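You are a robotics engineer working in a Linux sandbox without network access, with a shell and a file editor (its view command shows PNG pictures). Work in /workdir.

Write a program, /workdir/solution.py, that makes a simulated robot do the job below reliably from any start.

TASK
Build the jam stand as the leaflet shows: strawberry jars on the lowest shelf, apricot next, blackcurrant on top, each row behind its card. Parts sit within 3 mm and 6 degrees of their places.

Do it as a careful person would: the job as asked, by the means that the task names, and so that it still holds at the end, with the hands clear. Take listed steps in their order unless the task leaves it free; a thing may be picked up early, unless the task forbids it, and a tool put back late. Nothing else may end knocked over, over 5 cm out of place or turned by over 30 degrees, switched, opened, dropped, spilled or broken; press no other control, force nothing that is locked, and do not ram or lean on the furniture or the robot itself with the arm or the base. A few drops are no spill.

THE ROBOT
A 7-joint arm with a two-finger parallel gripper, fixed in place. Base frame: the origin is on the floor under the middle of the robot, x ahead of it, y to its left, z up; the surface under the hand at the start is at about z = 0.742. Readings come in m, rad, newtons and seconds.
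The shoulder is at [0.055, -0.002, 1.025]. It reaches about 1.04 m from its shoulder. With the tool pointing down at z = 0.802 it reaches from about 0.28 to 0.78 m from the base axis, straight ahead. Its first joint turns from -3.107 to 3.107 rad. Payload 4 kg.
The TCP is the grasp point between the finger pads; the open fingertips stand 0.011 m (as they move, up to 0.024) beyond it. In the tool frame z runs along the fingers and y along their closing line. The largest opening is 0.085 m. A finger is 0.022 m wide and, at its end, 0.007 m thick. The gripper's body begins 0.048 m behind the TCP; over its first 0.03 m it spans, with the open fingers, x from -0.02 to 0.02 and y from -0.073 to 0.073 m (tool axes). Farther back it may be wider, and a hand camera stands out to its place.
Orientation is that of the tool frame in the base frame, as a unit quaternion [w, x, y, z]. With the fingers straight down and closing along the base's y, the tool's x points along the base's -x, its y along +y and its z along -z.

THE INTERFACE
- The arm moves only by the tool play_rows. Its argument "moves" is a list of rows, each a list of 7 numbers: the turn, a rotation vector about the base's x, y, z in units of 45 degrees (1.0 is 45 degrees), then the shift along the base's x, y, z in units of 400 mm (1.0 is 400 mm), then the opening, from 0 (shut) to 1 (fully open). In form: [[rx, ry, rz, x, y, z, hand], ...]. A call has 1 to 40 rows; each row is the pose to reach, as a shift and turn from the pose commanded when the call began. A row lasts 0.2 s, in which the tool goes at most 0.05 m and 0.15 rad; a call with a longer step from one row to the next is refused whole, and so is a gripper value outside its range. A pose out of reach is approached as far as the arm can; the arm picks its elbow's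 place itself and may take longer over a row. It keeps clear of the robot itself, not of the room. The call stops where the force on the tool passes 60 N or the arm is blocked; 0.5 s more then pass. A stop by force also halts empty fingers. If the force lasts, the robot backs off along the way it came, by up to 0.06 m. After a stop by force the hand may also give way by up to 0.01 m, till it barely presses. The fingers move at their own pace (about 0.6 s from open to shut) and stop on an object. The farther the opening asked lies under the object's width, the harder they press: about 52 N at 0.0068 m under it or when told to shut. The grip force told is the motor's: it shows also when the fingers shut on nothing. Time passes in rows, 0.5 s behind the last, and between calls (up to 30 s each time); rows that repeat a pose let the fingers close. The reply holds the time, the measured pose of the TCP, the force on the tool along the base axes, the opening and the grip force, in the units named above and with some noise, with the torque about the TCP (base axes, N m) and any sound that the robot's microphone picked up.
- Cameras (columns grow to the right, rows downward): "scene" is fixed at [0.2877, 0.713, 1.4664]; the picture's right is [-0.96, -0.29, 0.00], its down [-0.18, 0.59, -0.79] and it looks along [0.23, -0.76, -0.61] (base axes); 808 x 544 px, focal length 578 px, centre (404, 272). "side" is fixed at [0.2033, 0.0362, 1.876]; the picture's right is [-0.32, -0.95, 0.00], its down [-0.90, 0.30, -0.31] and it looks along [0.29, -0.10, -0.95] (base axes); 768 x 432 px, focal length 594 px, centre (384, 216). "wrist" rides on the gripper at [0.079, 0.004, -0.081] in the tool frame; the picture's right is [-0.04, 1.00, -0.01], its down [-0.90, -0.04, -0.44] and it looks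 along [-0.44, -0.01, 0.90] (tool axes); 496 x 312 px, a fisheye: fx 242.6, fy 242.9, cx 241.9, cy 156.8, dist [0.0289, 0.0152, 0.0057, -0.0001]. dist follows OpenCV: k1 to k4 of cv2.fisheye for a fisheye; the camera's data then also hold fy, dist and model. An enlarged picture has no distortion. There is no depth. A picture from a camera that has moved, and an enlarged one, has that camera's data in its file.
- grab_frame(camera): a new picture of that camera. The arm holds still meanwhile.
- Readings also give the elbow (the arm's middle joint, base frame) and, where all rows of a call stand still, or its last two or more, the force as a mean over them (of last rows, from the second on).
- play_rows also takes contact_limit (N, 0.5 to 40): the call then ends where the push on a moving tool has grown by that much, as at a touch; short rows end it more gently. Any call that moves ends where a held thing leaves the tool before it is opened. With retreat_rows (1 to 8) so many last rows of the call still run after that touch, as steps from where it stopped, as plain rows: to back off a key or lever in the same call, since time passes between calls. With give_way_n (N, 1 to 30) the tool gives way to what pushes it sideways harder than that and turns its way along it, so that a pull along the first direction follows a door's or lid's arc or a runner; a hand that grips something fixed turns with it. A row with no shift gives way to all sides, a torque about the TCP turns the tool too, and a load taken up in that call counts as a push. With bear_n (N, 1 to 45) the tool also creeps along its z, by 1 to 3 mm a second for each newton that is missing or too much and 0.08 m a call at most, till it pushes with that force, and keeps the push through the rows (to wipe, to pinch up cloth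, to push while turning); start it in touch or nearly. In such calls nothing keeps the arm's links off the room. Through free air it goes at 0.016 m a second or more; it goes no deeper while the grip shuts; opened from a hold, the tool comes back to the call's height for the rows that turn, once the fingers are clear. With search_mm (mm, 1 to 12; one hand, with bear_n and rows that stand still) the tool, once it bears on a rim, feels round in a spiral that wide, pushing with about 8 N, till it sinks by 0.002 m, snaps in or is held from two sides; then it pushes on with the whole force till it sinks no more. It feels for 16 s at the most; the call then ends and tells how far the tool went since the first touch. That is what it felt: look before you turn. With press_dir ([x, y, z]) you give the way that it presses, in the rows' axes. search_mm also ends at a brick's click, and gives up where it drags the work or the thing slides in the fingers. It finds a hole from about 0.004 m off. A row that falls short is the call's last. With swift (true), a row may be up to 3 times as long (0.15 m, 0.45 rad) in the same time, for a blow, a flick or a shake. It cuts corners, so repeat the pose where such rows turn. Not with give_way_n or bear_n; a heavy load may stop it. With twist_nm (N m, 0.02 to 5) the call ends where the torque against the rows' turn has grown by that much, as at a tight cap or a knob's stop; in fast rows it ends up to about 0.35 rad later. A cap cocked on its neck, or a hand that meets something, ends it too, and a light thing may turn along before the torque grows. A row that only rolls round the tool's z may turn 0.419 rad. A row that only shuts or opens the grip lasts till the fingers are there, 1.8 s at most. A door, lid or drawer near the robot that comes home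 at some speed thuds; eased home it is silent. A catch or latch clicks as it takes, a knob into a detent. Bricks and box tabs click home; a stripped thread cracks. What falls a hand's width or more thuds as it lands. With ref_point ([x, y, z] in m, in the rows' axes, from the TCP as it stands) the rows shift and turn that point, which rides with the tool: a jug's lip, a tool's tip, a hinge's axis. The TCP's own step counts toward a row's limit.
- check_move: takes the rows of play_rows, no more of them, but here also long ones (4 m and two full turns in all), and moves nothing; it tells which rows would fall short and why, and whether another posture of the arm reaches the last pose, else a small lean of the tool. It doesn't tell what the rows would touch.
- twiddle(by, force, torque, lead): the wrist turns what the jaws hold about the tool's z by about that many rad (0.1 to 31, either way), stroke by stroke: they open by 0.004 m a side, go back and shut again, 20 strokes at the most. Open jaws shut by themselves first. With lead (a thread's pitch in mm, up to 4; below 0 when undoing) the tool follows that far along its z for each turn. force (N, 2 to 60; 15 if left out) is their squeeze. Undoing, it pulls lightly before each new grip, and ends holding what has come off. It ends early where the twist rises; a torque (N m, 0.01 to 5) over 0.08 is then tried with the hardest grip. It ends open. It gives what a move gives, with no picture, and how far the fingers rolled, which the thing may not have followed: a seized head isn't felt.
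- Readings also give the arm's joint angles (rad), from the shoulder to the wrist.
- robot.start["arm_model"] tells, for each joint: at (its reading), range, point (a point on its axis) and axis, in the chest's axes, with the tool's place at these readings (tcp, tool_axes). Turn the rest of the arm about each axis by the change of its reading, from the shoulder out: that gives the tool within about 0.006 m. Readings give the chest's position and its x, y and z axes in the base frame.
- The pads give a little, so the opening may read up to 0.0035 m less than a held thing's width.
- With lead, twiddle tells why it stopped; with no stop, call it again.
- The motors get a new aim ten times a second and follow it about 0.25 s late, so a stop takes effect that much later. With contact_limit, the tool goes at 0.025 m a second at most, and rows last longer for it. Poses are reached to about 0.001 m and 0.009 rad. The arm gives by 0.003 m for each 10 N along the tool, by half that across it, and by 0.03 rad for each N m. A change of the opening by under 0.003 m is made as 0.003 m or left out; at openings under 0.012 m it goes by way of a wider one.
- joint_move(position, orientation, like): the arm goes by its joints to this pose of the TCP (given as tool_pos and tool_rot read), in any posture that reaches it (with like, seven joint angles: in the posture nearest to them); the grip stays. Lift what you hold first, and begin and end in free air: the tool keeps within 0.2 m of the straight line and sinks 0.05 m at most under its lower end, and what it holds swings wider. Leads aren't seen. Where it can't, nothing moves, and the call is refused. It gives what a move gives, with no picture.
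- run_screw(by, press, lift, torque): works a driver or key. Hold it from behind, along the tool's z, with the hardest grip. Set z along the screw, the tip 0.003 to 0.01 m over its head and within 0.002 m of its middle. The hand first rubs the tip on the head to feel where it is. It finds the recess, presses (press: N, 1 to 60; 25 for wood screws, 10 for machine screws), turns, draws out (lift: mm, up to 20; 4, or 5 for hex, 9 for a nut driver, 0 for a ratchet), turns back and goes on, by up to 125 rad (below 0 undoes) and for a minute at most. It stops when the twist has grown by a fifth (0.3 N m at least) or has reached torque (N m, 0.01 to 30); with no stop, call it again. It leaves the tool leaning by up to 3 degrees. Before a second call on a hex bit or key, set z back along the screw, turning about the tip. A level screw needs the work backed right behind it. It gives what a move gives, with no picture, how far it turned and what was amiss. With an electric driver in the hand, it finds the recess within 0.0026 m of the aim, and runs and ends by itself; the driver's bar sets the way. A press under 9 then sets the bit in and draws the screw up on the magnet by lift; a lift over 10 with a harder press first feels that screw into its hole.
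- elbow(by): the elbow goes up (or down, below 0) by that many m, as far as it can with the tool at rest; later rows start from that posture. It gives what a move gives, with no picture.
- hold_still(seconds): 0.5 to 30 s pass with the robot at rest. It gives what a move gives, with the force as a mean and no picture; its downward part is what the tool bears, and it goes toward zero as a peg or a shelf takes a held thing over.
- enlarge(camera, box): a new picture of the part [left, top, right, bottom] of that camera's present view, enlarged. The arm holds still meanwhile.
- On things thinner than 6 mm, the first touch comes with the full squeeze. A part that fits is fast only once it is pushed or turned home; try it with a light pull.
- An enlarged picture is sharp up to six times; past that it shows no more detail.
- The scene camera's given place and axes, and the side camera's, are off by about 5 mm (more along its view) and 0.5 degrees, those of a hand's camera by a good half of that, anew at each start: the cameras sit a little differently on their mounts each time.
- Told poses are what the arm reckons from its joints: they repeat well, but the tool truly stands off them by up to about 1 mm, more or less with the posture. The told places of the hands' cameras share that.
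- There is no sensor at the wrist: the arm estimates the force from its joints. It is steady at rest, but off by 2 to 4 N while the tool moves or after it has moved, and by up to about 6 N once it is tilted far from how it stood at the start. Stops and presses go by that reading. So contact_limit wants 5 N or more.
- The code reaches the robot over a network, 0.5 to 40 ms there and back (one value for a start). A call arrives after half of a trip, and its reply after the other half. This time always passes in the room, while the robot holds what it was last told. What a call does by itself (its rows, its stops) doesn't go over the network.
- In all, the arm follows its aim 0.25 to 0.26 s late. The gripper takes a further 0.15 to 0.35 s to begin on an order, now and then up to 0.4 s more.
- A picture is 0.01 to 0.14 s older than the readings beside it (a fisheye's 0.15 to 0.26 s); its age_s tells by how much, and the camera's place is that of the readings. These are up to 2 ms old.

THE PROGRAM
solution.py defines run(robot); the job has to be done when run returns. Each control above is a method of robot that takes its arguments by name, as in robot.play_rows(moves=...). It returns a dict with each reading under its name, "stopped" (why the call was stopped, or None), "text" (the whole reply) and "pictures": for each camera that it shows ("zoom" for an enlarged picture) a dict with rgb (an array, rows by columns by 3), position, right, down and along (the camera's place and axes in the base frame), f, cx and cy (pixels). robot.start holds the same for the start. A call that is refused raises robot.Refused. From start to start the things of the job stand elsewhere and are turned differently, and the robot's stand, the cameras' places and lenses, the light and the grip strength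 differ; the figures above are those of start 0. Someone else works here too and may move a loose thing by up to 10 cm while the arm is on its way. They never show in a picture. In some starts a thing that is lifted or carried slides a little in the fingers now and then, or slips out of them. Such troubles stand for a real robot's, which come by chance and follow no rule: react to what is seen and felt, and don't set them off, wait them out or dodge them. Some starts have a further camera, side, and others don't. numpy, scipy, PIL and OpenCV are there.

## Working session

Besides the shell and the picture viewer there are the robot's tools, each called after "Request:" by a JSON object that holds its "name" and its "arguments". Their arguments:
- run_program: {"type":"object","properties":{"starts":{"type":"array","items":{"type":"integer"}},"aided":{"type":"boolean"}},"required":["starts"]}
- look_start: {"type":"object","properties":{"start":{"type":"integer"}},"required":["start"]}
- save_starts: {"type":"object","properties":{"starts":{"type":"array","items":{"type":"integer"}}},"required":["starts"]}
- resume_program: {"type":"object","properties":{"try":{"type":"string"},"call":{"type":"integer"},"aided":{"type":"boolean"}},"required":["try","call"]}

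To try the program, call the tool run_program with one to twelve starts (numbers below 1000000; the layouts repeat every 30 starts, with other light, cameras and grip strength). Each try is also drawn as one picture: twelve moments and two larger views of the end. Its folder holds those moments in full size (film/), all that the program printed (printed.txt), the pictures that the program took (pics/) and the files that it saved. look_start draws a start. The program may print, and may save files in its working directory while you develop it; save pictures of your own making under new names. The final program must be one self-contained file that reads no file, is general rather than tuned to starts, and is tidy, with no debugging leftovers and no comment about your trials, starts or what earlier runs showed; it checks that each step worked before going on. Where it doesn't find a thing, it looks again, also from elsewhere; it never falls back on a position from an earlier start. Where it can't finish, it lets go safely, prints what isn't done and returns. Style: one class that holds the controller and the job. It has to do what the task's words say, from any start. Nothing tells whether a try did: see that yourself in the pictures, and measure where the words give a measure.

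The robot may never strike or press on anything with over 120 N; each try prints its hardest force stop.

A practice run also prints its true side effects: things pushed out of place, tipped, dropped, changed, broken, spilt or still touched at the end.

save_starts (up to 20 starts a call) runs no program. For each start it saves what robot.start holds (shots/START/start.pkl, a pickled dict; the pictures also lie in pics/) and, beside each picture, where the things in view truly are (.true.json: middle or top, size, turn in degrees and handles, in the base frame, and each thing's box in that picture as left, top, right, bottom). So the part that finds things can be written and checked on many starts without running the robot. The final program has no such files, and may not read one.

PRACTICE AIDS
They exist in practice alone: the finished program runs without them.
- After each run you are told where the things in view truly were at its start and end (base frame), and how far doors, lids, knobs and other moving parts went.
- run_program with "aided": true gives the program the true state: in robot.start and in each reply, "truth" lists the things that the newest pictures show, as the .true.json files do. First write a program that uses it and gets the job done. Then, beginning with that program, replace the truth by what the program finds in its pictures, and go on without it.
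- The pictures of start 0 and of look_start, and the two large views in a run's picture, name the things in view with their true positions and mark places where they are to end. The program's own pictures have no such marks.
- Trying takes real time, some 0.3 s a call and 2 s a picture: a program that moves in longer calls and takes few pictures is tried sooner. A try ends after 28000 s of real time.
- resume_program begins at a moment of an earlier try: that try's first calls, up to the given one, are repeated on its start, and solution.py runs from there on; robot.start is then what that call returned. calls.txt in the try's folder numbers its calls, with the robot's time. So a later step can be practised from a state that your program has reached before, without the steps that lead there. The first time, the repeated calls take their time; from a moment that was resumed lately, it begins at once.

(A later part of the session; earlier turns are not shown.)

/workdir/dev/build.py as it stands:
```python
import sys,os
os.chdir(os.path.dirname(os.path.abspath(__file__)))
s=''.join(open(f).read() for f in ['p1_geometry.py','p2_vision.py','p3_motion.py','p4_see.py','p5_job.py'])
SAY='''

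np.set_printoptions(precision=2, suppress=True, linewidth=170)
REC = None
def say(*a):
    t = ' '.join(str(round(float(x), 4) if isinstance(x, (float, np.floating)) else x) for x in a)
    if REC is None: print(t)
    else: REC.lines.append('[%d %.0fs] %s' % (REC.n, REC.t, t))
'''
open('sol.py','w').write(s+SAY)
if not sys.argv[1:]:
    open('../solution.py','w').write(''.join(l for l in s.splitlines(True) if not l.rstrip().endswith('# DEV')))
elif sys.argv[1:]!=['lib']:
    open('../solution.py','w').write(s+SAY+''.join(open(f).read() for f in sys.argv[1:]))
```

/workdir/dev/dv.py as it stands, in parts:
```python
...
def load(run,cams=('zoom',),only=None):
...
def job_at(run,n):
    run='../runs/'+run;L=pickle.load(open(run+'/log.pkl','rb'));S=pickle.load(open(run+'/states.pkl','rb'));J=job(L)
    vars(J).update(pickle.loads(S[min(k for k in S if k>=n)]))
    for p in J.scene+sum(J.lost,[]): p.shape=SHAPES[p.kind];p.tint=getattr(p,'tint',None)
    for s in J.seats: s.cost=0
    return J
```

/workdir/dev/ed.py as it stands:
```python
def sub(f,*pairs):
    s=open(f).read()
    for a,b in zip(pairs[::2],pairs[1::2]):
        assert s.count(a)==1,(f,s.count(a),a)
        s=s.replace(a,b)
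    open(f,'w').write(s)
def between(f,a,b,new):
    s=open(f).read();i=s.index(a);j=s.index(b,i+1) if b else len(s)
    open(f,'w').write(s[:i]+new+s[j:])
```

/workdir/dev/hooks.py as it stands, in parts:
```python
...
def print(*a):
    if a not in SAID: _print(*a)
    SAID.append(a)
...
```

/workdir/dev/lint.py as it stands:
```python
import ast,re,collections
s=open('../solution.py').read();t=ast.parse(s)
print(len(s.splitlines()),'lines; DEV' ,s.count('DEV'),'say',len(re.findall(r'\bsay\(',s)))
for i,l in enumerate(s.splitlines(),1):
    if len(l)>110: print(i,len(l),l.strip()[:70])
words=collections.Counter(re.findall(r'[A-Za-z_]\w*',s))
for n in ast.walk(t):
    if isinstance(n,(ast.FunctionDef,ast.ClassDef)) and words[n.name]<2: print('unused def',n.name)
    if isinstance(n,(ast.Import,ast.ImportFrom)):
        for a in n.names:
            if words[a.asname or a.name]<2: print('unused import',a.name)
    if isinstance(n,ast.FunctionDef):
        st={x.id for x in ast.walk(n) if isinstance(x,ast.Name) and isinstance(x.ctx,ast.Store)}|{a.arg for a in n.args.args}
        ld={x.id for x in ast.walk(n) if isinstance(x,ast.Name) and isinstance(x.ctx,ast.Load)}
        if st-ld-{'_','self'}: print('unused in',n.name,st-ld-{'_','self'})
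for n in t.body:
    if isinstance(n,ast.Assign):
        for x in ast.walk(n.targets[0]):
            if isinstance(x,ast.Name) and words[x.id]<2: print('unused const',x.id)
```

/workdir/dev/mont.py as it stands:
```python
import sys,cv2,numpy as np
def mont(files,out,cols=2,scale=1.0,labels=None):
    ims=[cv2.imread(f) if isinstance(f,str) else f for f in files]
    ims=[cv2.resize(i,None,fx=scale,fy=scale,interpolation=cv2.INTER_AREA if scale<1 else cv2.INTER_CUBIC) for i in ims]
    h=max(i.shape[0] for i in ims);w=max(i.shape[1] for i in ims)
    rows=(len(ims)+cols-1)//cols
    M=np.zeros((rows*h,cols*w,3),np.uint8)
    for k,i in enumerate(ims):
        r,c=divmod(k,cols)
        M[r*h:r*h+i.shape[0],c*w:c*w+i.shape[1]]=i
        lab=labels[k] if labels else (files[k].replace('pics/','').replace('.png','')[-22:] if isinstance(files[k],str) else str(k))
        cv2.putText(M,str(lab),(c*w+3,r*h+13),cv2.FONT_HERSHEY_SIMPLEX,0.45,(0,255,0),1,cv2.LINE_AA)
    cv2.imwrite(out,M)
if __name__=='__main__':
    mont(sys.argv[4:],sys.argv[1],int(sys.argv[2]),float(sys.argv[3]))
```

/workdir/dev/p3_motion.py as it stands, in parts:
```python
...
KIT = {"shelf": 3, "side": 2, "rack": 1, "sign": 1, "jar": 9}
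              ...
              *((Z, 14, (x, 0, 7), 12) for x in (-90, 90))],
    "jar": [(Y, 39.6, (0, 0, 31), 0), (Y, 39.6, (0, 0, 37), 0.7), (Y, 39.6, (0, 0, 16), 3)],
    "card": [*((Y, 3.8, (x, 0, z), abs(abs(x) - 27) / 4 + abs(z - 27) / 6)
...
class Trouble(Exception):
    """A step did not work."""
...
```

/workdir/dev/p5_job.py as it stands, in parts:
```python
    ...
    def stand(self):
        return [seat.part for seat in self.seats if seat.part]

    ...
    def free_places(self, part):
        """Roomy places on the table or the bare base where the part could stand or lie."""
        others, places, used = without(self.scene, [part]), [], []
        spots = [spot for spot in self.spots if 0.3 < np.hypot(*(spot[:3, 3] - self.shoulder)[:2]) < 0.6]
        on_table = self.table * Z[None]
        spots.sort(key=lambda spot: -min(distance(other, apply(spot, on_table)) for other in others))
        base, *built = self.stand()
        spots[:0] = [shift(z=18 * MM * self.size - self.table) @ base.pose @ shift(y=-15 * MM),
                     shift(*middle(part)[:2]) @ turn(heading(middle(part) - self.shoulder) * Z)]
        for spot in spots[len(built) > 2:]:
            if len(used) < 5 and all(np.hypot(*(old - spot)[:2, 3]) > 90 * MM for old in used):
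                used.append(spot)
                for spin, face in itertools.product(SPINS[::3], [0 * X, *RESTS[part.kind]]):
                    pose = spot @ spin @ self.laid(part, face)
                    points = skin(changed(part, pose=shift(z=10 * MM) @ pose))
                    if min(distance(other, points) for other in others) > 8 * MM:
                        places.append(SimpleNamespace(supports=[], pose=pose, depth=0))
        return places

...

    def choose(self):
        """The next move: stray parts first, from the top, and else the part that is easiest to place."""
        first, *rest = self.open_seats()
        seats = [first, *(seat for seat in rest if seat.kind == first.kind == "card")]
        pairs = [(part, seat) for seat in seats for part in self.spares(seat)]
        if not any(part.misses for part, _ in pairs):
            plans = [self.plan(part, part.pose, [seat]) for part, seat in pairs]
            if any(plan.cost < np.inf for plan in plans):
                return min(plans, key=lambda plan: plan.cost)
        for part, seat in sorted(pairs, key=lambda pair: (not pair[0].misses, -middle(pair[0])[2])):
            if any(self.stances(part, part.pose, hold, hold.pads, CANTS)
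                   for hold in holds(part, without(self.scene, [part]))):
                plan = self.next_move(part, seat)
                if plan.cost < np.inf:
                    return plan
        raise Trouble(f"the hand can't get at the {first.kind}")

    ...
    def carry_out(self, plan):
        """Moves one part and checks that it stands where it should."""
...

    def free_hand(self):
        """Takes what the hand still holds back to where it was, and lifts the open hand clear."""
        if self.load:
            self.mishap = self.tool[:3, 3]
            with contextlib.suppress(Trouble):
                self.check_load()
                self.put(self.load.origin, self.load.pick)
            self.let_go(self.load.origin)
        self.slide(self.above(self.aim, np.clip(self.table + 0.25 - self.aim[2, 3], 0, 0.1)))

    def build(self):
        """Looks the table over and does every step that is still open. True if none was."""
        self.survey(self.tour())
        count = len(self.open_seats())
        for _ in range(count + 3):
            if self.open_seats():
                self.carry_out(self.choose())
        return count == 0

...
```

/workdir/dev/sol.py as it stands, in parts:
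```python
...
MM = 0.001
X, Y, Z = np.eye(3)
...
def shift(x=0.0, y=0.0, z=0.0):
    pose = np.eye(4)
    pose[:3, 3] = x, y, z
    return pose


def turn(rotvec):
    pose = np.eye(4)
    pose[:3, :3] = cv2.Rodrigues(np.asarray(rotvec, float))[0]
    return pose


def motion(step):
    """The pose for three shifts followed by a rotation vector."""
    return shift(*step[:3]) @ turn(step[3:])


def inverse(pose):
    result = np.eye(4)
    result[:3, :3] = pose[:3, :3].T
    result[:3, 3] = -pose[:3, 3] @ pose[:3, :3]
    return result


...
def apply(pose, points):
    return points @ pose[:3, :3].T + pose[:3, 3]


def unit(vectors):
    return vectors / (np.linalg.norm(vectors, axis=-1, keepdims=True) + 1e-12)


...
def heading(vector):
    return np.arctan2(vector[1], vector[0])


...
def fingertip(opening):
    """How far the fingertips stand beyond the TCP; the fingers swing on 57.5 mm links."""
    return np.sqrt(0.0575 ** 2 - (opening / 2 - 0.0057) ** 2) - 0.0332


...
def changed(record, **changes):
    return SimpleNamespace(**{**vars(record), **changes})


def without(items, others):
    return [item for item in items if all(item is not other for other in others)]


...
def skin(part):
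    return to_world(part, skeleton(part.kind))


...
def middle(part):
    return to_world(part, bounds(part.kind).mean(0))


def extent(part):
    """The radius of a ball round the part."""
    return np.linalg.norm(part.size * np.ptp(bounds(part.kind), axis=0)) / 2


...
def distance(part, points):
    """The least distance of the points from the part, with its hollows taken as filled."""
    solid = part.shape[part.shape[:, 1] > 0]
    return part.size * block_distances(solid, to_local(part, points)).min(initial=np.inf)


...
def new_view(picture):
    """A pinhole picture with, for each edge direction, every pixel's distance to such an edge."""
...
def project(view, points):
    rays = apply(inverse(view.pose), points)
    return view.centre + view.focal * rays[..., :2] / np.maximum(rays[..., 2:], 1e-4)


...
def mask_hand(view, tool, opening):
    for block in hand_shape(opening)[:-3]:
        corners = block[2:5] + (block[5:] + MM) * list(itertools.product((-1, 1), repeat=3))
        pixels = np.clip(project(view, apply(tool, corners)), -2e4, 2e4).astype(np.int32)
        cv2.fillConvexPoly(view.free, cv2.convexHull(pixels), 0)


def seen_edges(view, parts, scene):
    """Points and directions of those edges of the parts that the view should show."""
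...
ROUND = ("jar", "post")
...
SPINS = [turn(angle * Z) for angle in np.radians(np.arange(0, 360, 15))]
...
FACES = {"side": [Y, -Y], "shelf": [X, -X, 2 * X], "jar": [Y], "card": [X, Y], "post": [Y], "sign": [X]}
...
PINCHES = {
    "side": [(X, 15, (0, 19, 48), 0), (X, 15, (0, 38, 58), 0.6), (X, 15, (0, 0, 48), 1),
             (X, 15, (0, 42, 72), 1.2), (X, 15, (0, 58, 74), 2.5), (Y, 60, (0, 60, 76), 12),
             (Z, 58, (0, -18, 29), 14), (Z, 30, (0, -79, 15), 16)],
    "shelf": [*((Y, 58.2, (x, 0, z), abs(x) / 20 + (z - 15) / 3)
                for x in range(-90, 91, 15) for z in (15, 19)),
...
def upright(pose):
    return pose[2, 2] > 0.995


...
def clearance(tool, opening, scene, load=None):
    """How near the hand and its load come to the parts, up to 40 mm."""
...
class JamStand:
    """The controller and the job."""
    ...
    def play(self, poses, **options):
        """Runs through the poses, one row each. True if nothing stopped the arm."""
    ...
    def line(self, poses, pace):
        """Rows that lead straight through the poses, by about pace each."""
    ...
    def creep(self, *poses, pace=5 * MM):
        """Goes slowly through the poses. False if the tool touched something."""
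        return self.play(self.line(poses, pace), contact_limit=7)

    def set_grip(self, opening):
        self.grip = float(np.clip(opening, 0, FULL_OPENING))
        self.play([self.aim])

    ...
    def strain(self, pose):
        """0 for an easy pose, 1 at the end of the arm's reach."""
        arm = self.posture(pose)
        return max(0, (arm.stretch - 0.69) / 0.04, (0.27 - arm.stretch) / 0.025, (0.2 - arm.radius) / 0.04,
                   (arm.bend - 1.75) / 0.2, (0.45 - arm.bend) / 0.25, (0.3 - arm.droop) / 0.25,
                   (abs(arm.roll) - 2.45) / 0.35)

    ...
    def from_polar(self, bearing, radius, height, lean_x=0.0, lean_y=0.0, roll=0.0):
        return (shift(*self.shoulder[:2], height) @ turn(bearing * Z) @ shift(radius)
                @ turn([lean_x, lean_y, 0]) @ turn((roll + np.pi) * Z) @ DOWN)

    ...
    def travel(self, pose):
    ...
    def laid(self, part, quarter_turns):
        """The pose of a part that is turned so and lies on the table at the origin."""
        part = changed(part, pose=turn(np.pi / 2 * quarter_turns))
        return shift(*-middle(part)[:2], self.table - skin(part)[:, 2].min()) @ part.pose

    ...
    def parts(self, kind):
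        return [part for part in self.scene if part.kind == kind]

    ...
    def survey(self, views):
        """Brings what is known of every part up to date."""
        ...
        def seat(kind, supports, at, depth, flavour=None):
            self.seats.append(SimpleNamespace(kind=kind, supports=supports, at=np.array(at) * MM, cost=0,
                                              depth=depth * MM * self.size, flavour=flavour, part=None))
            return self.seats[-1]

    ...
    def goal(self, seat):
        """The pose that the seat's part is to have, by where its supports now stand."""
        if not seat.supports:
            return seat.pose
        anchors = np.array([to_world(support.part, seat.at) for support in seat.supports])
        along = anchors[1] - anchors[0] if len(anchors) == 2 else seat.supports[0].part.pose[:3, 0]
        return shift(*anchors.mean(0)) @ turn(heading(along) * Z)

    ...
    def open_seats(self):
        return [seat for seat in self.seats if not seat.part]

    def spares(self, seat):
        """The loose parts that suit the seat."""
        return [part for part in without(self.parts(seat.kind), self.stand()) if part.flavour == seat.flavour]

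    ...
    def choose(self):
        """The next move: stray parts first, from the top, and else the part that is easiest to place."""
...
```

```bash
cd /workdir/dev; export OMP_NUM_THREADS=1 OPENBLAS_NUM_THREADS=1; mkdir -p old5; cp p?_*.py old5/; cp sol.py sol_b.py
cat > mc3.py <<'E'
# Monte Carlo: a part lies touching a neighbour
from dv import *
sol.say=lambda *a:None
for kind in sys.argv[2:]:
    rng=np.random.default_rng(int(sys.argv[1]))
    res=[];t0=time.time()
    for run in ['011_start0','011_start1','012_start2','013_start3','013_start4','013_start5','013_start6','013_start7','012_start8','013_start9','016_start26']:
        ns=[int(l.split()[0][1:]) for l in open(f'../runs/{run}/trace.txt') if f'] {kind} ' in l and ' seat cost' in l]
        for rep in range(2 if kind=='jar' else 1):
            J=job_at(run,ns[(2,5)[rep] if kind=='jar' else rng.integers(len(ns))]+1);seat=J.open_seats()[0];p=J.spares(seat)[0];p.misses=1;others=without(J.scene,[p]);c=middle(p)
            while 1:
                q=c[:2]+rng.normal(size=2)*.06;p.pose=shift(*q)@turn(rng.uniform(0,7)*Z)@J.laid(p,FACES[kind][rng.integers(len(FACES[kind]))])
                if 0<min(min(distance(o,skin(p)),distance(p,skin(o))) for o in others if np.linalg.norm(middle(o)-middle(p))<extent(o)+extent(p)+.01 or o.kind=='base')<2*MM and np.hypot(*(q-J.shoulder[:2]))>.25: break
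            if kind in ROUND: p.pose=p.pose@turn(heading(p.pose[2])*Z)
            st='';r=np.hypot(*(q-J.shoulder[:2]));nb=min(others,key=lambda o:distance(o,skin(p))).kind
            for k in range(9):
                try: pl=J.choose()
                except Trouble: st+='X(r%.2f %s)'%(r,nb);break
                pl.part.pose=J.goal(pl.seat);pl.seat.part=pl.part
                if pl.part is not p: st+='o' if pl.seat.supports else 'm'
                elif pl.seat.supports: st+='S';break
                else: st+='u' if upright(p.pose) else 'l'
            res.append(st)
    print(kind,'%.0fs'%(time.time()-t0),*res,flush=True)
E
(timeout 560 python3 mc3.py 1 jar side > o1.txt 2>&1 &) ; timeout 560 python3 mc3.py 1 card post shelf sign > o2.txt 2>&1; sleep 5; cat o1.txt o2.txt
```

```text
jar 439s uS S S S S lS lS lS lS lS olS lS X(r0.52 jar) lS S lS S lS lS S lS lS
side 99s lS lS luS lS luS luS olS lS lS luS X(r0.46 jar)
```

```bash
cd /workdir/dev; export OMP_NUM_THREADS=1 OPENBLAS_NUM_THREADS=1; python3 - <<'E'
from ed import *
sub('p3_motion.py','''(Y, 39.6, (0, 0, 16), 3)],''','''(Y, 39.6, (0, 0, 16), 3),
            (Z, 39.6, (0, 0, 19.8), 12)],''')
sub('p5_job.py','''    def choose(self):''','''    def make_room(self, part):
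        """A move that takes a loose neighbour away from the part, if there is one."""
        def gap(other):
            return distance(part, skin(other))

        for other in sorted(without(self.scene, [part, *self.stand(), *self.parts("rack")]), key=gap):
            if other.kind in KIT and gap(other) < 30 * MM:
                places = [place for place in self.free_places(other)
                          if upright(place.pose) and gap(changed(other, pose=place.pose)) > 50 * MM]
                plan = self.plan(other, other.pose, places)
                if plan.cost < np.inf:
                    return plan
        return None

    def choose(self):''',
'''-middle(pair[0])[2])):
            if any(''','''-middle(pair[0])[2])):
            if part.attempts > 2 and (plan := self.make_room(part)):
                return plan
            if any(''',
'''        raise Trouble(f"the hand can't get at''','''        for part, _ in pairs:
            if plan := self.make_room(part):
                return plan
        raise Trouble(f"the hand can't get at''',
'SimpleNamespace(supports=[], pose=pose, depth=0)','SimpleNamespace(supports=[], pose=pose, depth=0, cost=0)')
E
python3 build.py lib; python3 --version
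nohup python3 mc3.py 1 jar side > o1.txt 2>&1 &
nohup python3 mc3.py 1 post shelf sign card > o2.txt 2>&1 &
sleep 570; cat o1.txt o2.txt
```

```text
Python 3.13.15
Traceback (most recent call last):
  File "/workdir/dev/mc3.py", line 17, in <module>
    try: pl=J.choose()
            ~~~~~~~~^^
  File "/workdir/dev/sol.py", line 1380, in choose
    if part.attempts > 2 and (plan := self.make_room(part)):
       ^^^^^^^^^^^^^
AttributeError: 'types.SimpleNamespace' object has no attribute 'attempts'
Traceback (most recent call last):
  File "/workdir/dev/mc3.py", line 17, in <module>
    try: pl=J.choose()
            ~~~~~~~~^^
  File "/workdir/dev/sol.py", line 1380, in choose
    if part.attempts > 2 and (plan := self.make_room(part)):
       ^^^^^^^^^^^^^
AttributeError: 'types.SimpleNamespace' object has no attribute 'attempts'
```

```bash
cd /workdir/dev; export OMP_NUM_THREADS=1 OPENBLAS_NUM_THREADS=1; pgrep -af mc3.py; cmp final_b.py ../solution.py && echo "solution = final_b"; for f in p3_motion.py p5_job.py; do diff old5/$f $f; done
sed -i "s/p.tint=getattr(p,'tint',None)/p.tint=getattr(p,'tint',None);p.attempts=getattr(p,'attempts',0)/" dv.py; grep -c attempts dv.py
nohup python3 mc3.py 1 jar side > o1.txt 2>&1 &
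nohup python3 mc3.py 1 post shelf sign card > o2.txt 2>&1 &
sleep 45; cat o1.txt o2.txt
```

```text
solution = final_b
26c26,27
<     "jar": [(Y, 39.6, (0, 0, 31), 0), (Y, 39.6, (0, 0, 37), 0.7), (Y, 39.6, (0, 0, 16), 3)],
---
>     "jar": [(Y, 39.6, (0, 0, 31), 0), (Y, 39.6, (0, 0, 37), 0.7), (Y, 39.6, (0, 0, 16), 3),
>             (Z, 39.6, (0, 0, 19.8), 12)],
102c102
<                         places.append(SimpleNamespace(supports=[], pose=pose, depth=0))
---
>                         places.append(SimpleNamespace(supports=[], pose=pose, depth=0, cost=0))
122a123,136
>     def make_room(self, part):
>         """A move that takes a loose neighbour away from the part, if there is one."""
>         def gap(other):
>             return distance(part, skin(other))
> 
>         for other in sorted(without(self.scene, [part, *self.stand(), *self.parts("rack")]), key=gap):
>             if other.kind in KIT and gap(other) < 30 * MM:
>                 places = [place for place in self.free_places(other)
>                           if upright(place.pose) and gap(changed(other, pose=place.pose)) > 50 * MM]
>                 plan = self.plan(other, other.pose, places)
>                 if plan.cost < np.inf:
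>                     return plan
>         return None
> 
132a147,148
>             if part.attempts > 2 and (plan := self.make_room(part)):
>                 return plan
137a154,156
>         for part, _ in pairs:
>             if plan := self.make_room(part):
>                 return plan
1
```

```bash
cd /workdir/dev; for i in $(seq 55); do pgrep -f "mc3.py 1 jar" >/dev/null || break; [ $(wc -l < o1.txt) -ge 2 ] && break; sleep 10; done; pgrep -af "python3 mc3.py"; cat o1.txt o2.txt
```

```text
jar 801s uS S S S S lS lS lS lS lS olS lS luS lS S lS S lS lS S lS lS
post 206s lS X(r0.48 rack) lS lS S S S uS lS oX(r0.62 base) lS
```

```bash
cd /workdir/dev; export OMP_NUM_THREADS=1 OPENBLAS_NUM_THREADS=1; ls ../runs/028_start116/pics | head -5; sed -n '339,346p' ../runs/028_start116/calls.txt
cat > mk116.py <<'E'
from dv import *
import base64,zlib
sol.say=lambda *a:None
R='../runs/028_start116/pics/'
st=pickle.load(open('../shots/26/start.pkl','rb'))
pic=lambda f:dict(json.load(open(f[:-3]+'json')),rgb=cv2.imread(f)[:,:,::-1])
st['pictures']={'scene':pic(R+'000_scene.png')}
old=job_at('026_start56',317)
J=JamStand(SimpleNamespace(start=st))
F=sorted(glob.glob(R+'*_zoom.png'),key=lambda f:int(f.split('/')[-1].split('_')[0]))
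V=[new_view(pic(f)) for f in F[:8]]
for v in V: mask_hand(v,v.told@inverse(motion(np.mean(old.brackets,0))),.085)
J.survey(V)
for s in J.open_seats()[:7]:
    s.part=max(J.spares(s),key=lambda p:np.hypot(*(middle(p)[:2]-[.474,.11])));s.part.pose=J.goal(s)
print(J.table,J.size,[(p.flavour,middle(p)) for p in J.parts('jar') if p.flavour=='strawberry'])
st['pictures']['scene']['rgb']=None
S={k:x for k,x in vars(J).items() if k in('table','size','mount','scene','seats','spots')};S['mishap']=np.array([.5,.11,.8])
blob=base64.b64encode(zlib.compress(pickle.dumps((st,S)))).decode()
open('res116.py','w').write(f'''
import base64, zlib
ST, MEM = pickle.loads(zlib.decompress(base64.b64decode("{blob}")))
_init = JamStand.__init__
def init(self, robot):
    robot.start = {{**ST, **robot.hold_still(seconds=0.5), 'pictures': ST['pictures']}}
    _init(self, robot); vars(self).update(MEM)
JamStand.__init__ = init
''')
open('noend.py','w').write('''
PINCHES['jar'].pop()
''')
E
python3 mk116.py && python3 build.py hooks.py res116.py; cat o1.txt o2.txt
```

```text
000_scene.json
000_scene.png
000_side.json
000_side.png
000_wrist.json
339 651.1 s hold_still
340 651.1 s enlarge
341 652.4 s elbow
342 654.4 s play_rows
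343 655.4 s hold_still
344 655.4 s enlarge
345 657.4 s play_rows
346 658.5 s hold_still
0.7343973290147174 0.9920086648512457 [('strawberry', array([0.474, 0.11 , 0.754])), ('strawberry', array([0.532, 0.551, 0.797])), ('strawberry', array([0.581, 0.588, 0.797]))]
jar 801s uS S S S S lS lS lS lS lS olS lS luS lS S lS S lS lS S lS lS
post 206s lS X(r0.48 rack) lS lS S S S uS lS oX(r0.62 base) lS
```

Request:
{"name": "resume_program", "arguments": {"try": "028_start116", "call": 344}}

```text
start 116: the program ran to its end; ended at 1362 s after 390 calls; force stops 0; side effects: none; picture: runs/029_start116/film.png
truly, at the start (base frame, m): jam stand base middle [0.57, 0.502, 0.751], turned -143.0 degrees; stepped side middle [0.304, 0.304, 0.784], turned -136.0 degrees; sign post middle [0.695, 0.356, 0.824], turned 85.0 degrees; stepped side middle [0.415, 0.363, 0.784], turned -167.0 degrees; sign post middle [0.699, 0.306, 0.824], turned 84.0 degrees; jar shelf middle [0.174, 0.513, 0.742], turned -50.0 degrees; flavour card middle [0.686, 0.185, 0.76], turned 94.0 degrees; strawberry jam jar middle [0.474, 0.11, 0.755], turned -48.0 degrees; strawberry jam jar middle [0.698, 0.038, 0.755], turned 128.0 degrees; strawberry jam jar middle [0.604, 0.095, 0.755], turned -41.0 degrees; jar shelf middle [0.187, 0.627, 0.742], turned -44.0 degrees; flavour card middle [0.727, 0.22, 0.76], turned 94.0 degrees; apricot jam jar middle [0.52, 0.06, 0.755], turned -31.0 degrees; apricot jam jar middle [0.519, 0.297, 0.755], turned -28.0 degrees; apricot jam jar middle [0.623, 0.177, 0.755], turned -45.0 degrees; jar shelf middle [0.26, 0.672, 0.742], turned 131.0 degrees
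truly, at the end (base frame, m): jam stand base middle [0.57, 0.502, 0.751], turned -143.0 degrees; stepped side middle [0.484, 0.446, 0.792], turned -143.0 degrees; sign post middle [0.574, 0.382, 0.827], turned 133.0 degrees; stepped side middle [0.647, 0.57, 0.792], turned -143.0 degrees; sign post middle [0.684, 0.467, 0.827], turned 81.0 degrees; jar shelf middle [0.53, 0.556, 0.78], turned -143.0 degrees; flavour card middle [0.516, 0.573, 0.791], turned 37.0 degrees; strawberry jam jar middle [0.484, 0.514, 0.798], turned -133.0 degrees; strawberry jam jar middle [0.533, 0.551, 0.798], turned 177.0 degrees; strawberry jam jar middle [0.581, 0.589, 0.798], turned -8.0 degrees; jar shelf middle [0.566, 0.508, 0.808], turned -143.0 degrees; flavour card middle [0.552, 0.526, 0.818], turned 37.0 degrees; apricot jam jar middle [0.569, 0.504, 0.825], turned 9.0 degrees; apricot jam jar middle [0.519, 0.466, 0.825], turned -9.0 degrees; apricot jam jar middle [0.616, 0.541, 0.825], turned -20.0 degrees; jar shelf middle [0.602, 0.461, 0.835], turned -143.0 degrees
The jam stand is built.
real 859 cpu 198
```

```bash
cd /workdir/dev; export OMP_NUM_THREADS=1 OPENBLAS_NUM_THREADS=1; grep " cost \|TROUBLE\|closed" ../runs/029_start116/trace.txt | cut -c1-110 | head -8; grep -c TROUBLE ../runs/029_start116/trace.txt; cat o1.txt o2.txt; python3 build.py hooks.py res116.py noend.py; tail -2 ../solution.py
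```

```text
[45 776s] jar strawberry [-1.  0.  0.] cost 19.26 [ 0.    0.   19.64] pitch 90
[53 819s]   closed 39.7 39.3 [-0.29 -0.53 -0.08 -3.01 -2.55 -5.33]
[67 837s] jar strawberry seat cost 6.91 [ 0.    0.   30.75] pitch 50
[78 853s]   closed 39.7 39.3 [ 0.07  0.55  0.53 -0.57  4.26  2.56]
[95 874s] jar apricot seat cost 2.96 [ 0.    0.   30.75] pitch 10
[103 896s]   closed 39.3 39.3 [-0.07 -0.17 -0.27 -0.99 -4.33 -5.51]
[117 916s] jar apricot seat cost 9.09 [ 0.   0.  36.7] pitch 40
[125 942s]   closed 39.7 39.3 [ 0.05  0.   -0.19 -1.95  0.84 -3.51]
0
jar 801s uS S S S S lS lS lS lS lS olS lS luS lS S lS S lS lS S lS lS
side 176s lS lS luS lS luS luS olS lS lS luS muS
post 206s lS X(r0.48 rack) lS lS S S S uS lS oX(r0.62 base) lS
shelf 1299s lS lS luS lS X(r0.53 base) lS lS lS mluS lS mX(r0.75 sign)
sign 239s lS llS luS lS X(r0.76 easel) luS lS lS X(r0.53 easel) lS X(r0.83 easel)

PINCHES['jar'].pop()
```

Request:
{"name": "resume_program", "arguments": {"try": "028_start116", "call": 344}}

```text
start 116: the program ran to its end; ended at 1331 s after 371 calls; force stops 0; side effects: none; picture: runs/030_start116/film.png
truly, at the start (base frame, m): jam stand base middle [0.57, 0.502, 0.751], turned -143.0 degrees; stepped side middle [0.304, 0.304, 0.784], turned -136.0 degrees; sign post middle [0.695, 0.356, 0.824], turned 85.0 degrees; stepped side middle [0.415, 0.363, 0.784], turned -167.0 degrees; sign post middle [0.699, 0.306, 0.824], turned 84.0 degrees; jar shelf middle [0.174, 0.513, 0.742], turned -50.0 degrees; flavour card middle [0.686, 0.185, 0.76], turned 94.0 degrees; strawberry jam jar middle [0.474, 0.11, 0.755], turned -48.0 degrees; strawberry jam jar middle [0.698, 0.038, 0.755], turned 128.0 degrees; strawberry jam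 jar middle [0.604, 0.095, 0.755], turned -41.0 degrees; jar shelf middle [0.187, 0.627, 0.742], turned -44.0 degrees; flavour card middle [0.727, 0.22, 0.76], turned 94.0 degrees; apricot jam jar middle [0.52, 0.06, 0.755], turned -31.0 degrees; apricot jam jar middle [0.519, 0.297, 0.755], turned -28.0 degrees; apricot jam jar middle [0.623, 0.177, 0.755], turned -45.0 degrees; jar shelf middle [0.26, 0.672, 0.742], turned 131.0 degrees
truly, at the end (base frame, m): jam stand base middle [0.57, 0.502, 0.751], turned -143.0 degrees; stepped side middle [0.484, 0.446, 0.792], turned -143.0 degrees; sign post middle [0.574, 0.382, 0.827], turned 132.0 degrees; stepped side middle [0.647, 0.57, 0.792], turned -143.0 degrees; sign post middle [0.685, 0.467, 0.827], turned 92.0 degrees; jar shelf middle [0.53, 0.555, 0.78], turned -143.0 degrees; flavour card middle [0.516, 0.573, 0.791], turned 37.0 degrees; strawberry jam jar middle [0.484, 0.514, 0.798], turned -117.0 degrees; strawberry jam jar middle [0.533, 0.551, 0.798], turned 177.0 degrees; strawberry jam jar middle [0.581, 0.588, 0.798], turned -8.0 degrees; jar shelf middle [0.566, 0.508, 0.808], turned -143.0 degrees; flavour card middle [0.552, 0.526, 0.818], turned 37.0 degrees; apricot jam jar middle [0.569, 0.504, 0.825], turned 9.0 degrees; apricot jam jar middle [0.52, 0.467, 0.825], turned -10.0 degrees; apricot jam jar middle [0.617, 0.541, 0.825], turned -20.0 degrees; jar shelf middle [0.601, 0.46, 0.835], turned -143.0 degrees
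The jam stand is built.
real 795 cpu 184
```

```bash
cd /workdir/dev; export OMP_NUM_THREADS=1 OPENBLAS_NUM_THREADS=1; grep " cost \|TROUBLE" ../runs/030_start116/trace.txt | cut -c1-110 | head -4; grep -c TROUBLE ../runs/030_start116/trace.txt; tail -1 o2.txt; pgrep -af "python3 mc3.py"; python3 build.py; python3 lint.py; cp ../solution.py final_c.py; wc -l final_c.py; diff final_b.py final_c.py | grep -c '^>'; grep -n "say(\|pickle\|DEV\|open(" ../solution.py
```

```text
[45 777s] jar blackcurrant [0. 0. 1.] cost 0.18 [ 0.    0.   30.75] pitch 1
[67 814s] jar strawberry seat cost 8.78 [ 0.    0.   30.75] pitch 53
[94 853s] jar apricot seat cost 2.97 [ 0.    0.   30.75] pitch 10
[114 890s] jar apricot seat cost 9.1 [ 0.   0.  36.7] pitch 40
0
card 1730s luS uS lS luS X(r0.78 rack) luS mooX(r0.78 rack) ooX(r0.65 rack) ooX(r0.64 rack) uS uS
1520 lines; DEV 0 say 0
unused def __init__
1520 final_c.py
22
```

```bash
cd /workdir/dev; export OMP_NUM_THREADS=1 OPENBLAS_NUM_THREADS=1; python3 - <<'E'
from ed import *
sub('p5_job.py','''        for part, _ in pairs:
            if plan := self.make_room(part):
                return plan
        raise Trouble(f"the hand can't get at the {first.kind}")
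''','''        return next(filter(None, (self.make_room(part) for part, _ in pairs)), None)
''',
'''"""The next move: stray parts first, from the top, and else the part that is easiest to place."""''',
'''"""The next move, if any: stray parts first, from the top, and else the easiest part to place."""''',
'''    def free_hand(self):''','''    def drag(self, part):
        """Draws a low part with the fingertips, away from what hems it in and towards the kit's middle."""
        def gain(step):
            return min(20 * MM, *(distance(other, skin(part) + step) for other in others)) + step @ inward / 4

        others, top = without(self.scene, [part]), np.r_[middle(part)[:2], skin(part)[:, 2].max()]
        if top[2] > self.table + 50 * MM:
            return
        inward = unit((np.mean(self.spots, axis=0)[:3, 3] - top) * [1, 1, 0])
        pull = shift(*max((30 * MM * spin[:3, 0] for spin in SPINS), key=gain))
        for lean, roll in itertools.product((0, -0.3, -0.6, -0.8), sorted(np.arange(-2, 2, 0.25), key=abs)):
            pose = self.from_polar(heading(top - self.shoulder), 0, 0, 0, lean, roll)
            pose = shift(*top - apply(pose, fingertip(0) * Z)) @ pose
            way = [shift(z=30 * MM) @ pose, pose, pull @ pose]
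            if all(self.strain(stop) < 1 and clearance(stop, 0, others) > MM for stop in way):
                self.set_grip(0)
                self.travel(way[0])
                self.creep(shift(z=self.table - 6 * MM - top[2]) @ pose, pace=1.5 * MM)
                say('  drag', part.kind, lean, roll, middle(part) * 1000, pull[:3, 3] * 1000, self.force)  # DEV
                self.play(self.line([pull @ self.aim], 3 * MM))
                return

    def free_hand(self):''',
'''            if self.open_seats():
                self.carry_out(self.choose())
''','''            if not self.open_seats():
                break
            plan = self.choose()
            if not plan:
                part = max(self.spares(self.open_seats()[0]), key=lambda spare: spare.misses)
                self.drag(part)
                raise Trouble(f"the hand could not get round the {part.kind}")
            self.carry_out(plan)
''')
E
cat > drop4.py <<'E'

# ======================= development: lay parts down and pretend that there is no grip
_choose = JamStand.choose
LAID, DRAGGED = {}, set()
def choose(self):
    seat = self.open_seats()[0]; k = seat.kind; p = self.spares(seat)[0]
    if k in ('card', 'post', 'sign') and k not in LAID:
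        LAID[k] = p
        plan = self.plan(p, p.pose, [q for q in self.free_places(p) if abs(q.pose[2, 0 if k == 'post' else 1]) > .9])
        if plan.cost < np.inf: return plan
    if k in ('shelf', 'card', 'post', 'sign') and k not in DRAGGED:
        DRAGGED.add(k); p.misses += 1; return None
    return _choose(self)
JamStand.choose = choose
E
python3 build.py hooks.py drop4.py
python3 - <<'E'
from ed import *
sub('mc3.py','''                try: pl=J.choose()
                except Trouble: st+='X(r%.2f %s)'%(r,nb);break
''','''                pl=J.choose()
                if not pl:
                    J.set_grip=J.creep=lambda *a,**k:0;J.travel=lambda q:setattr(J,'aim',q);P=p.pose
                    J.play=lambda rows:setattr(p,'pose',shift(*(rows[-1]-J.aim)[:3,3]*(.4 if kind in ROUND else .9))@p.pose)
                    J.drag(p);st+='d'
                    if p.pose is P: st+='X(r%.2f %s)'%(r,nb);break
                    continue
''')
E
nohup python3 mc3.py 1 post sign > o1.txt 2>&1 &
nohup python3 mc3.py 1 card > o2.txt 2>&1 &
```

```text
(no output)
```

Request:
{"name": "run_program", "arguments": {"starts": [3,6]}}

```text
start 3: the program ran to its end; ended at 1329 s after 694 calls; force stops 0; side effects: none; picture: runs/031_start3/film.png
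truly, at the start (base frame, m): jam stand base middle [0.497, 0.185, 0.756], turned -57.0 degrees; stepped side middle [0.316, 0.083, 0.792], turned -148.0 degrees; sign post middle [0.717, 0.074, 0.835], turned -163.0 degrees; stepped side middle [0.361, 0.112, 0.792], turned -143.0 degrees; sign post middle [0.748, 0.031, 0.835], turned 165.0 degrees; jar shelf middle [0.2, 0.296, 0.746], turned -60.0 degrees; flavour card middle [0.823, -0.033, 0.766], turned -54.0 degrees; strawberry jam jar middle [0.547, -0.097, 0.76], turned -60.0 degrees; strawberry jam jar middle [0.705, -0.095, 0.76], turned -10.0 degrees; strawberry jam jar middle [0.633, -0.049, 0.76], turned -70.0 degrees; jar shelf middle [0.252, 0.382, 0.746], turned -54.0 degrees; flavour card middle [0.805, -0.089, 0.766], turned -54.0 degrees; apricot jam jar middle [0.458, -0.076, 0.76], turned -39.0 degrees; apricot jam jar middle [0.665, -0.222, 0.76], turned -48.0 degrees; apricot jam jar middle [0.571, -0.196, 0.76], turned 157.0 degrees; jar shelf middle [0.346, 0.438, 0.746], turned -45.0 degrees
truly, at the end (base frame, m): jam stand base middle [0.497, 0.185, 0.756], turned -57.0 degrees; stepped side middle [0.55, 0.088, 0.8], turned -57.0 degrees; sign post middle [0.626, 0.179, 0.839], turned -146.0 degrees; stepped side middle [0.43, 0.274, 0.8], turned -57.0 degrees; sign post middle [0.545, 0.305, 0.839], turned 77.0 degrees; jar shelf middle [0.436, 0.145, 0.787], turned -57.0 degrees; flavour card middle [0.414, 0.134, 0.804], turned -57.0 degrees; strawberry jam jar middle [0.477, 0.092, 0.806], turned -40.0 degrees; strawberry jam jar middle [0.405, 0.205, 0.806], turned 22.0 degrees; strawberry jam jar middle [0.44, 0.148, 0.806], turned -52.0 degrees; jar shelf middle [0.545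, 0.215, 0.847], turned -57.0 degrees; flavour card middle [0.47, 0.167, 0.829], turned -58.0 degrees; apricot jam jar middle [0.531, 0.128, 0.836], turned 2.0 degrees; apricot jam jar middle [0.46, 0.24, 0.836], turned 5.0 degrees; apricot jam jar middle [0.495, 0.184, 0.836], turned -170.0 degrees; jar shelf middle [0.491, 0.181, 0.817], turned -57.0 degrees
Looking again: the hand could not get round the shelf.
Looking again: the jar is no longer where it was.
Looking again: the hand could not get round the card.
Looking again: the hand could not get round the post.
Looking again: the hand could not get round the sign.
The jam stand is built.
real 1714 cpu 443

start 6: the program ran to its end; ended at 1230 s after 632 calls; force stops 0; side effects: none; picture: runs/031_start6/film.png
truly, at the start (base frame, m): jam stand base middle [0.423, 0.58, 0.759], turned 78.0 degrees; stepped side middle [0.251, 0.267, 0.791], turned -130.0 degrees; sign post middle [0.565, 0.499, 0.83], turned -116.0 degrees; stepped side middle [0.304, 0.353, 0.791], turned -157.0 degrees; sign post middle [0.6, 0.466, 0.83], turned 12.0 degrees; jar shelf middle [0.054, 0.42, 0.75], turned -25.0 degrees; flavour card middle [0.677, 0.423, 0.767], turned -43.0 degrees; strawberry jam jar middle [0.617, 0.317, 0.763], turned -44.0 degrees; strawberry jam jar middle [0.463, 0.177, 0.763], turned -2.0 degrees; strawberry jam jar middle [0.515, 0.215, 0.763], turned -26.0 degrees; jar shelf middle [0.057, 0.516, 0.75], turned -27.0 degrees; flavour card middle [0.626, 0.413, 0.767], turned -43.0 degrees; apricot jam jar middle [0.369, 0.204, 0.763], turned -17.0 degrees; apricot jam jar middle [0.445, 0.331, 0.763], turned -34.0 degrees; apricot jam jar middle [0.583, 0.199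, 0.763], turned -6.0 degrees; jar shelf middle [0.086, 0.602, 0.75], turned -20.0 degrees
truly, at the end (base frame, m): jam stand base middle [0.423, 0.58, 0.759], turned 78.0 degrees; stepped side middle [0.452, 0.675, 0.798], turned 77.0 degrees; sign post middle [0.346, 0.666, 0.833], turned -99.0 degrees; stepped side middle [0.41, 0.482, 0.798], turned 77.0 degrees; sign post middle [0.317, 0.535, 0.833], turned 109.0 degrees; jar shelf middle [0.488, 0.566, 0.787], turned 78.0 degrees; flavour card middle [0.509, 0.561, 0.797], turned -101.0 degrees; strawberry jam jar middle [0.482, 0.567, 0.804], turned -25.0 degrees; strawberry jam jar middle [0.471, 0.508, 0.804], turned 90.0 degrees; strawberry jam jar middle [0.495, 0.626, 0.804], turned 10.0 degrees; jar shelf middle [0.375, 0.591, 0.84], turned 78.0 degrees; flavour card middle [0.452, 0.573, 0.824], turned -103.0 degrees; apricot jam jar middle [0.425, 0.579, 0.831], turned 4.0 degrees; apricot jam jar middle [0.439, 0.637, 0.831], turned -29.0 degrees; apricot jam jar middle [0.412, 0.522, 0.831], turned 37.0 degrees; jar shelf middle [0.431, 0.578, 0.814], turned 78.0 degrees
Looking again: the hand could not get round the shelf.
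Looking again: the shelf is not in the hand as it should be.
Looking again: the hand could not get round the card.
Looking again: the hand could not get round the post.
Looking again: the hand could not get round the sign.
The jam stand is built.
real 1555 cpu 360
```

```bash
cd /workdir/dev; export OMP_NUM_THREADS=1 OPENBLAS_NUM_THREADS=1; cat o1.txt o2.txt; for r in 031_start3 031_start6; do grep "  drag" ../runs/$r/trace.txt | cut -c1-130; done; grep -n "\] card " ../runs/031_start3/trace.txt | cut -c1-110; n=$(grep -n "\] card strawberry seat" ../runs/031_start3/trace.txt | tail -1 | cut -d: -f1); sed -n "$n,$((n+18))p" ../runs/031_start3/trace.txt | cut -c1-140; grep "locate card" ../runs/031_start3/trace.txt | tail -6; sed -n '/^def track/,/^def [a-su-z]/p' p2_vision.py; sed -n '/^def try_steps/,/^def [a-z]/p' p2_vision.py;  sed -n '/^def refine/,/^def [a-z]/p' p2_vision.py
```

```text
post 539s lS dlS lS lS S S S uS lS odX(r0.62 base) lS
sign 804s lS llS luS lS dlS luS lS lS dlluS lS dlS
[71 138s]   drag shelf 0 0.0 [200.2  295.12 748.24] [ 15.   -25.98   0.  ] [ 1.8 -1.   2.6]
[425 815s]   drag card -0.3 0.0 [821.98 -33.47 767.5 ] [21.21 21.21  0.  ] [1.9 0.8 3. ]
[71 147s]   drag shelf 0 0.0 [ 55.02 420.24 749.97] [28.98 -7.76  0.  ] [-1.4  0.7 -0.1]
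[395 754s]   drag card -0.3 0.0 [677.72 421.3  767.2 ] [15.   25.98  0.  ] [-1.   0.   1.8]
[561 1117s]   drag sign 0 0.0 [241.06 682.46 763.37] [  7.76 -28.98   0.  ] [-0.1  0.5  0.3]
23:[24 28s] card hues [-1.38  0.22  0.64]
77:[105 225s] card hues [-1.38  0.22  0.64]
190:[311 624s] card hues [-1.38  0.22  0.64]
272:[451 852s] card hues [-1.38  0.22  0.64]
273:[451 852s] card strawberry seat cost 12.58 [-33.17   0.    32.1 ] pitch 20
284:[471 914s] card apricot seat cost 9.61 [33.17  0.   32.1 ] pitch 20
296:[494 964s] card blackcurrant seat cost 11.49 [-33.17   0.    32.1 ] pitch 10
327:[542 1057s] card hues [-1.38  0.22  0.64]
399:[647 1236s] card hues [-1.38  0.22  0.64]
428:[694 1329s] card hues [-1.38  0.22  0.64]
[451 852s] card strawberry seat cost 12.58 [-33.17   0.    32.1 ] pitch 20
[454 884s]   locate card 1 0.88 [ 0.86  0.09 -3.32]
[456 891s]   trim [ 0.5   0.01 -0.01 -0.32  0.32 -0.31] [ 0.5   0.01 -0.01]
[459 895s]   closed 4.3 4.1 [ 0.47  0.15 -0.33 -1.32  1.85 -0.61]
[463 902s]   gauge 0.74 0.85 [ 3.19  0.07  2.46  0.91 80.46  0.46]
[463 902s]   locate base 15 0.87 [ 0.02 -0.04 -1.63]
[465 905s]   trim [-0.04 -0.   -0.08 -0.01 -0.08 -0.58] [-0.07  0.19 -0.11]
[466 908s]   stop stopped in row 12: the force on the tool changed by as much  [ 0.23 -0.76 10.63  7.29 -0.91 -4.42]
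[466 908s]   poke (0.0, 0.0) err [-0.52 -0.11  0.79 -4.71 -5.63 -4.42]
[471 914s]   locate base 15 0.89 [-0.39 -0.2   0.47]
[471 914s]   locate card 1 0.76 [  1.48   0.88 -75.24]
[471 914s] card apricot seat cost 9.61 [33.17  0.   32.1 ] pitch 20
[474 933s]   locate card 1 0.86 [ 1.52  2.18 15.34]
[476 938s]   trim [-0.79  0.43  0.1   0.44  0.47 -0.19] [-0.79  0.43  0.1 ]
[478 939s]   trim [ 0.87  0.23 -0.3   0.44  0.47 -0.19] [ 0.87  0.23 -0.3 ]
[482 944s]   closed 4.3 4.1 [-0.15  0.34  0.41  3.07  2.33 -1.55]
[486 952s]   gauge 0.89 0.89 [-0. -0.  0.  0. -0. -0.]
[486 952s]   locate base 16 0.79 [-0.1   0.65  0.49]
[488 956s]   trim [-0.09  0.06  0.2  -0.13  0.25 -0.12] [-0.02  0.05  0.11]
[647 1236s]   locate card 1 0.83 [-0.57  0.64 -1.02]
[647 1236s]   locate card 1 0.79 [ 0.03 -0.64 -1.81]
[647 1236s]   locate card 1 0.75 [ -0.26   0.11 -15.92]
[694 1329s]   locate card 1 0.81 [-0.45  0.62 -3.01]
[694 1329s]   locate card 1 0.79 [ 0.12 -0.76  0.71]
[694 1329s]   locate card 1 0.63 [-0.66  0.22 11.33]
def track(parts, views, scene, frame, doubt):
    """Fits the parts in the frame's xy plane; a place farther off has to fit clearly better."""
    others, best, fitted = without(scene, parts), -1, parts
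    for reach in (0, 6 * MM, 16 * MM):
        copies = [changed(part) for part in parts]
        if reach:
            align(copies, views, others, frame, reach, min(0.3, 1.5 * reach / extent(parts[0])))
        refine(copies, views, others, frame, doubt)
        score = agreement(copies, views, others)
        if score > best + 0.05:
            best, fitted = score, copies
        if best > 0.8:
            break
    return best, [part.pose for part in fitted]


def colours(points, views, scene):
def try_steps(parts, views, scene, frame, steps, tolerance):
    """Moves the parts with the frame by that step which fits their edges best. Gives the new frame."""
    moves = np.array([frame @ motion(step) for step in steps]) @ inverse(frame)
    score = -np.linalg.norm(moves @ frame - frame, axis=(1, 2))
    for view in views:
        points, directions = seen_edges(view, parts, scene)
        stride = len(points) // 120 + 1
        spins = moves[:, :3, :3].swapaxes(1, 2)
        moved = points[::stride] @ spins + moves[:, None, :3, 3]
        score += stride * edge_match(view, moved, directions[::stride] @ spins, tolerance).sum(1)
    move_parts(parts, moves[score.argmax()])
    return moves[score.argmax()] @ frame


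def align(parts, views, scene, frame, reach, spin):
def refine(parts, views, scene, frame, doubt):
    """Fits the parts together to the edges; doubt is the likely motion along the frame's axes."""
    stiffness, total = np.diag(1 / (np.square(doubt) + 1e-14)), np.zeros(6)
    for reach in (6, 5, 4, 3, 3):
        matrix, vector = stiffness.copy(), -stiffness @ total
        for view in views:
            points, gains, offsets = edge_equations(view, parts, scene, reach)
            rows = motion_gains(frame, points, gains)
            matrix += rows.T @ rows
            vector += rows.T @ offsets
        step = np.linalg.solve(matrix, vector)
        move_parts(parts, frame @ motion(step) @ inverse(frame))
        frame, total = frame @ motion(step), total + step


def track(parts, views, scene, frame, doubt):
```

```bash
cd /workdir/dev; export OMP_NUM_THREADS=1 OPENBLAS_NUM_THREADS=1; cat > cv1.py <<'E'
from dv import *
sol.say=lambda *a:None
run='031_start3';V,L=load('../runs/'+run,only=[454,463,471,*range(670,695)])
def crop(v,c3,r=.05):
    c=project(v,c3);k=160/(v.focal*r/((c3-v.pose[:3,3])@v.pose[:3,2]))
    return cv2.warpAffine(v.rgb[:,:,::-1].copy(),np.array([[k,0,160-k*c[0]],[0,k,120-k*c[1]]]),(320,240),flags=cv2.INTER_CUBIC)
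ims=[];lab=[]
for v in V:
    J=job_at(run,max(v.n,464) if v.n>454 else 454);v.pose=v.told@J.mount;p,=[p for p in J.parts('card') if p.flavour=='strawberry']
    if v.n==463: p.pose=v.tool@job_at(run,463).load.held
    if len(seen_edges(v,[p],J.scene)[0])>20: ims.append(crop(v,middle(p)));lab.append(str(v.n))
mont(ims[:8],'a.png',4,1,lab)
for i in (70,71,72,424,425,426): print(i,L[i][0],np.array(L[i][2]['tool_pos']),L[i][2]['contact_force'],(L[i][2]['stopped'] or '')[:200])
E
python3 cv1.py; grep -A14 "  drag shelf" ../runs/031_start3/trace.txt | grep "shelf" | cut -c1-150;  grep -A22 "  drag card" ../runs/031_start3/trace.txt | grep "card\|rack" | cut -c1-150; grep -A26 "  drag sign" ../runs/031_start6/trace.txt | grep "sign" | cut -c1-150
```

```text
70 play_rows [0.2   0.295 0.81 ] [2.8, -0.3, 2.5] 
71 play_rows [0.201 0.295 0.768] [1.8, -1.0, 2.6] stopped in row 31: the force on the tool changed by as much as was asked; the commanded pose now lies on the row's line, as far along as the tool got
72 play_rows [0.216 0.269 0.768] [3.2, 0.9, 0.7] 
424 play_rows [ 0.815 -0.033  0.835] [2.1, 2.1, 1.8] 
425 play_rows [ 0.815 -0.033  0.805] [1.9, 0.8, 3.0] stopped in row 26: the force on the tool changed by as much as was asked; the commanded pose now lies on the row's line, as far along as the tool got
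426 play_rows [ 0.836 -0.012  0.806] [0.3, -0.3, 4.3] 
[71 138s]   drag shelf 0 0.0 [200.2  295.12 748.24] [ 15.   -25.98   0.  ] [ 1.8 -1.   2.6]
[72 141s] TROUBLE the hand could not get round the shelf
[99 184s]   locate shelf 1 0.9 [ 10.77 -19.02  -1.83]
[99 184s]   locate shelf 1 0.87 [-0.09 -0.08  2.02]
[99 184s]   locate shelf 1 0.87 [-0.12 -0.01  1.72]
[425 815s]   drag card -0.3 0.0 [821.98 -33.47 767.5 ] [21.21 21.21  0.  ] [1.9 0.8 3. ]
[426 817s] TROUBLE the hand could not get round the card
[451 852s]   locate rack 4 0.79 [ 13.02   9.71 113.85]
[451 852s]   locate card 1 0.78 [ 0.95  1.64 -1.59]
[451 852s]   locate card 1 0.82 [-0.18  0.22  0.77]
[451 852s]   locate card 1 0.79 [-0.19  0.17  2.1 ]
[451 852s] card hues [-1.38  0.22  0.64]
[451 852s] card strawberry seat cost 12.58 [-33.17   0.    32.1 ] pitch 20
[454 884s]   locate card 1 0.88 [ 0.86  0.09 -3.32]
[561 1117s]   drag sign 0 0.0 [241.06 682.46 763.37] [  7.76 -28.98   0.  ] [-0.1  0.5  0.3]
[562 1120s] TROUBLE the hand could not get round the sign
[587 1154s]   locate sign 1 0.84 [-0.13 -0.14  1.14]
[587 1154s] sign None seat cost 0.64 [ 0.    0.   28.71] pitch 10
[590 1168s]   locate sign 1 0.91 [-0.3   0.3  -0.85]
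```

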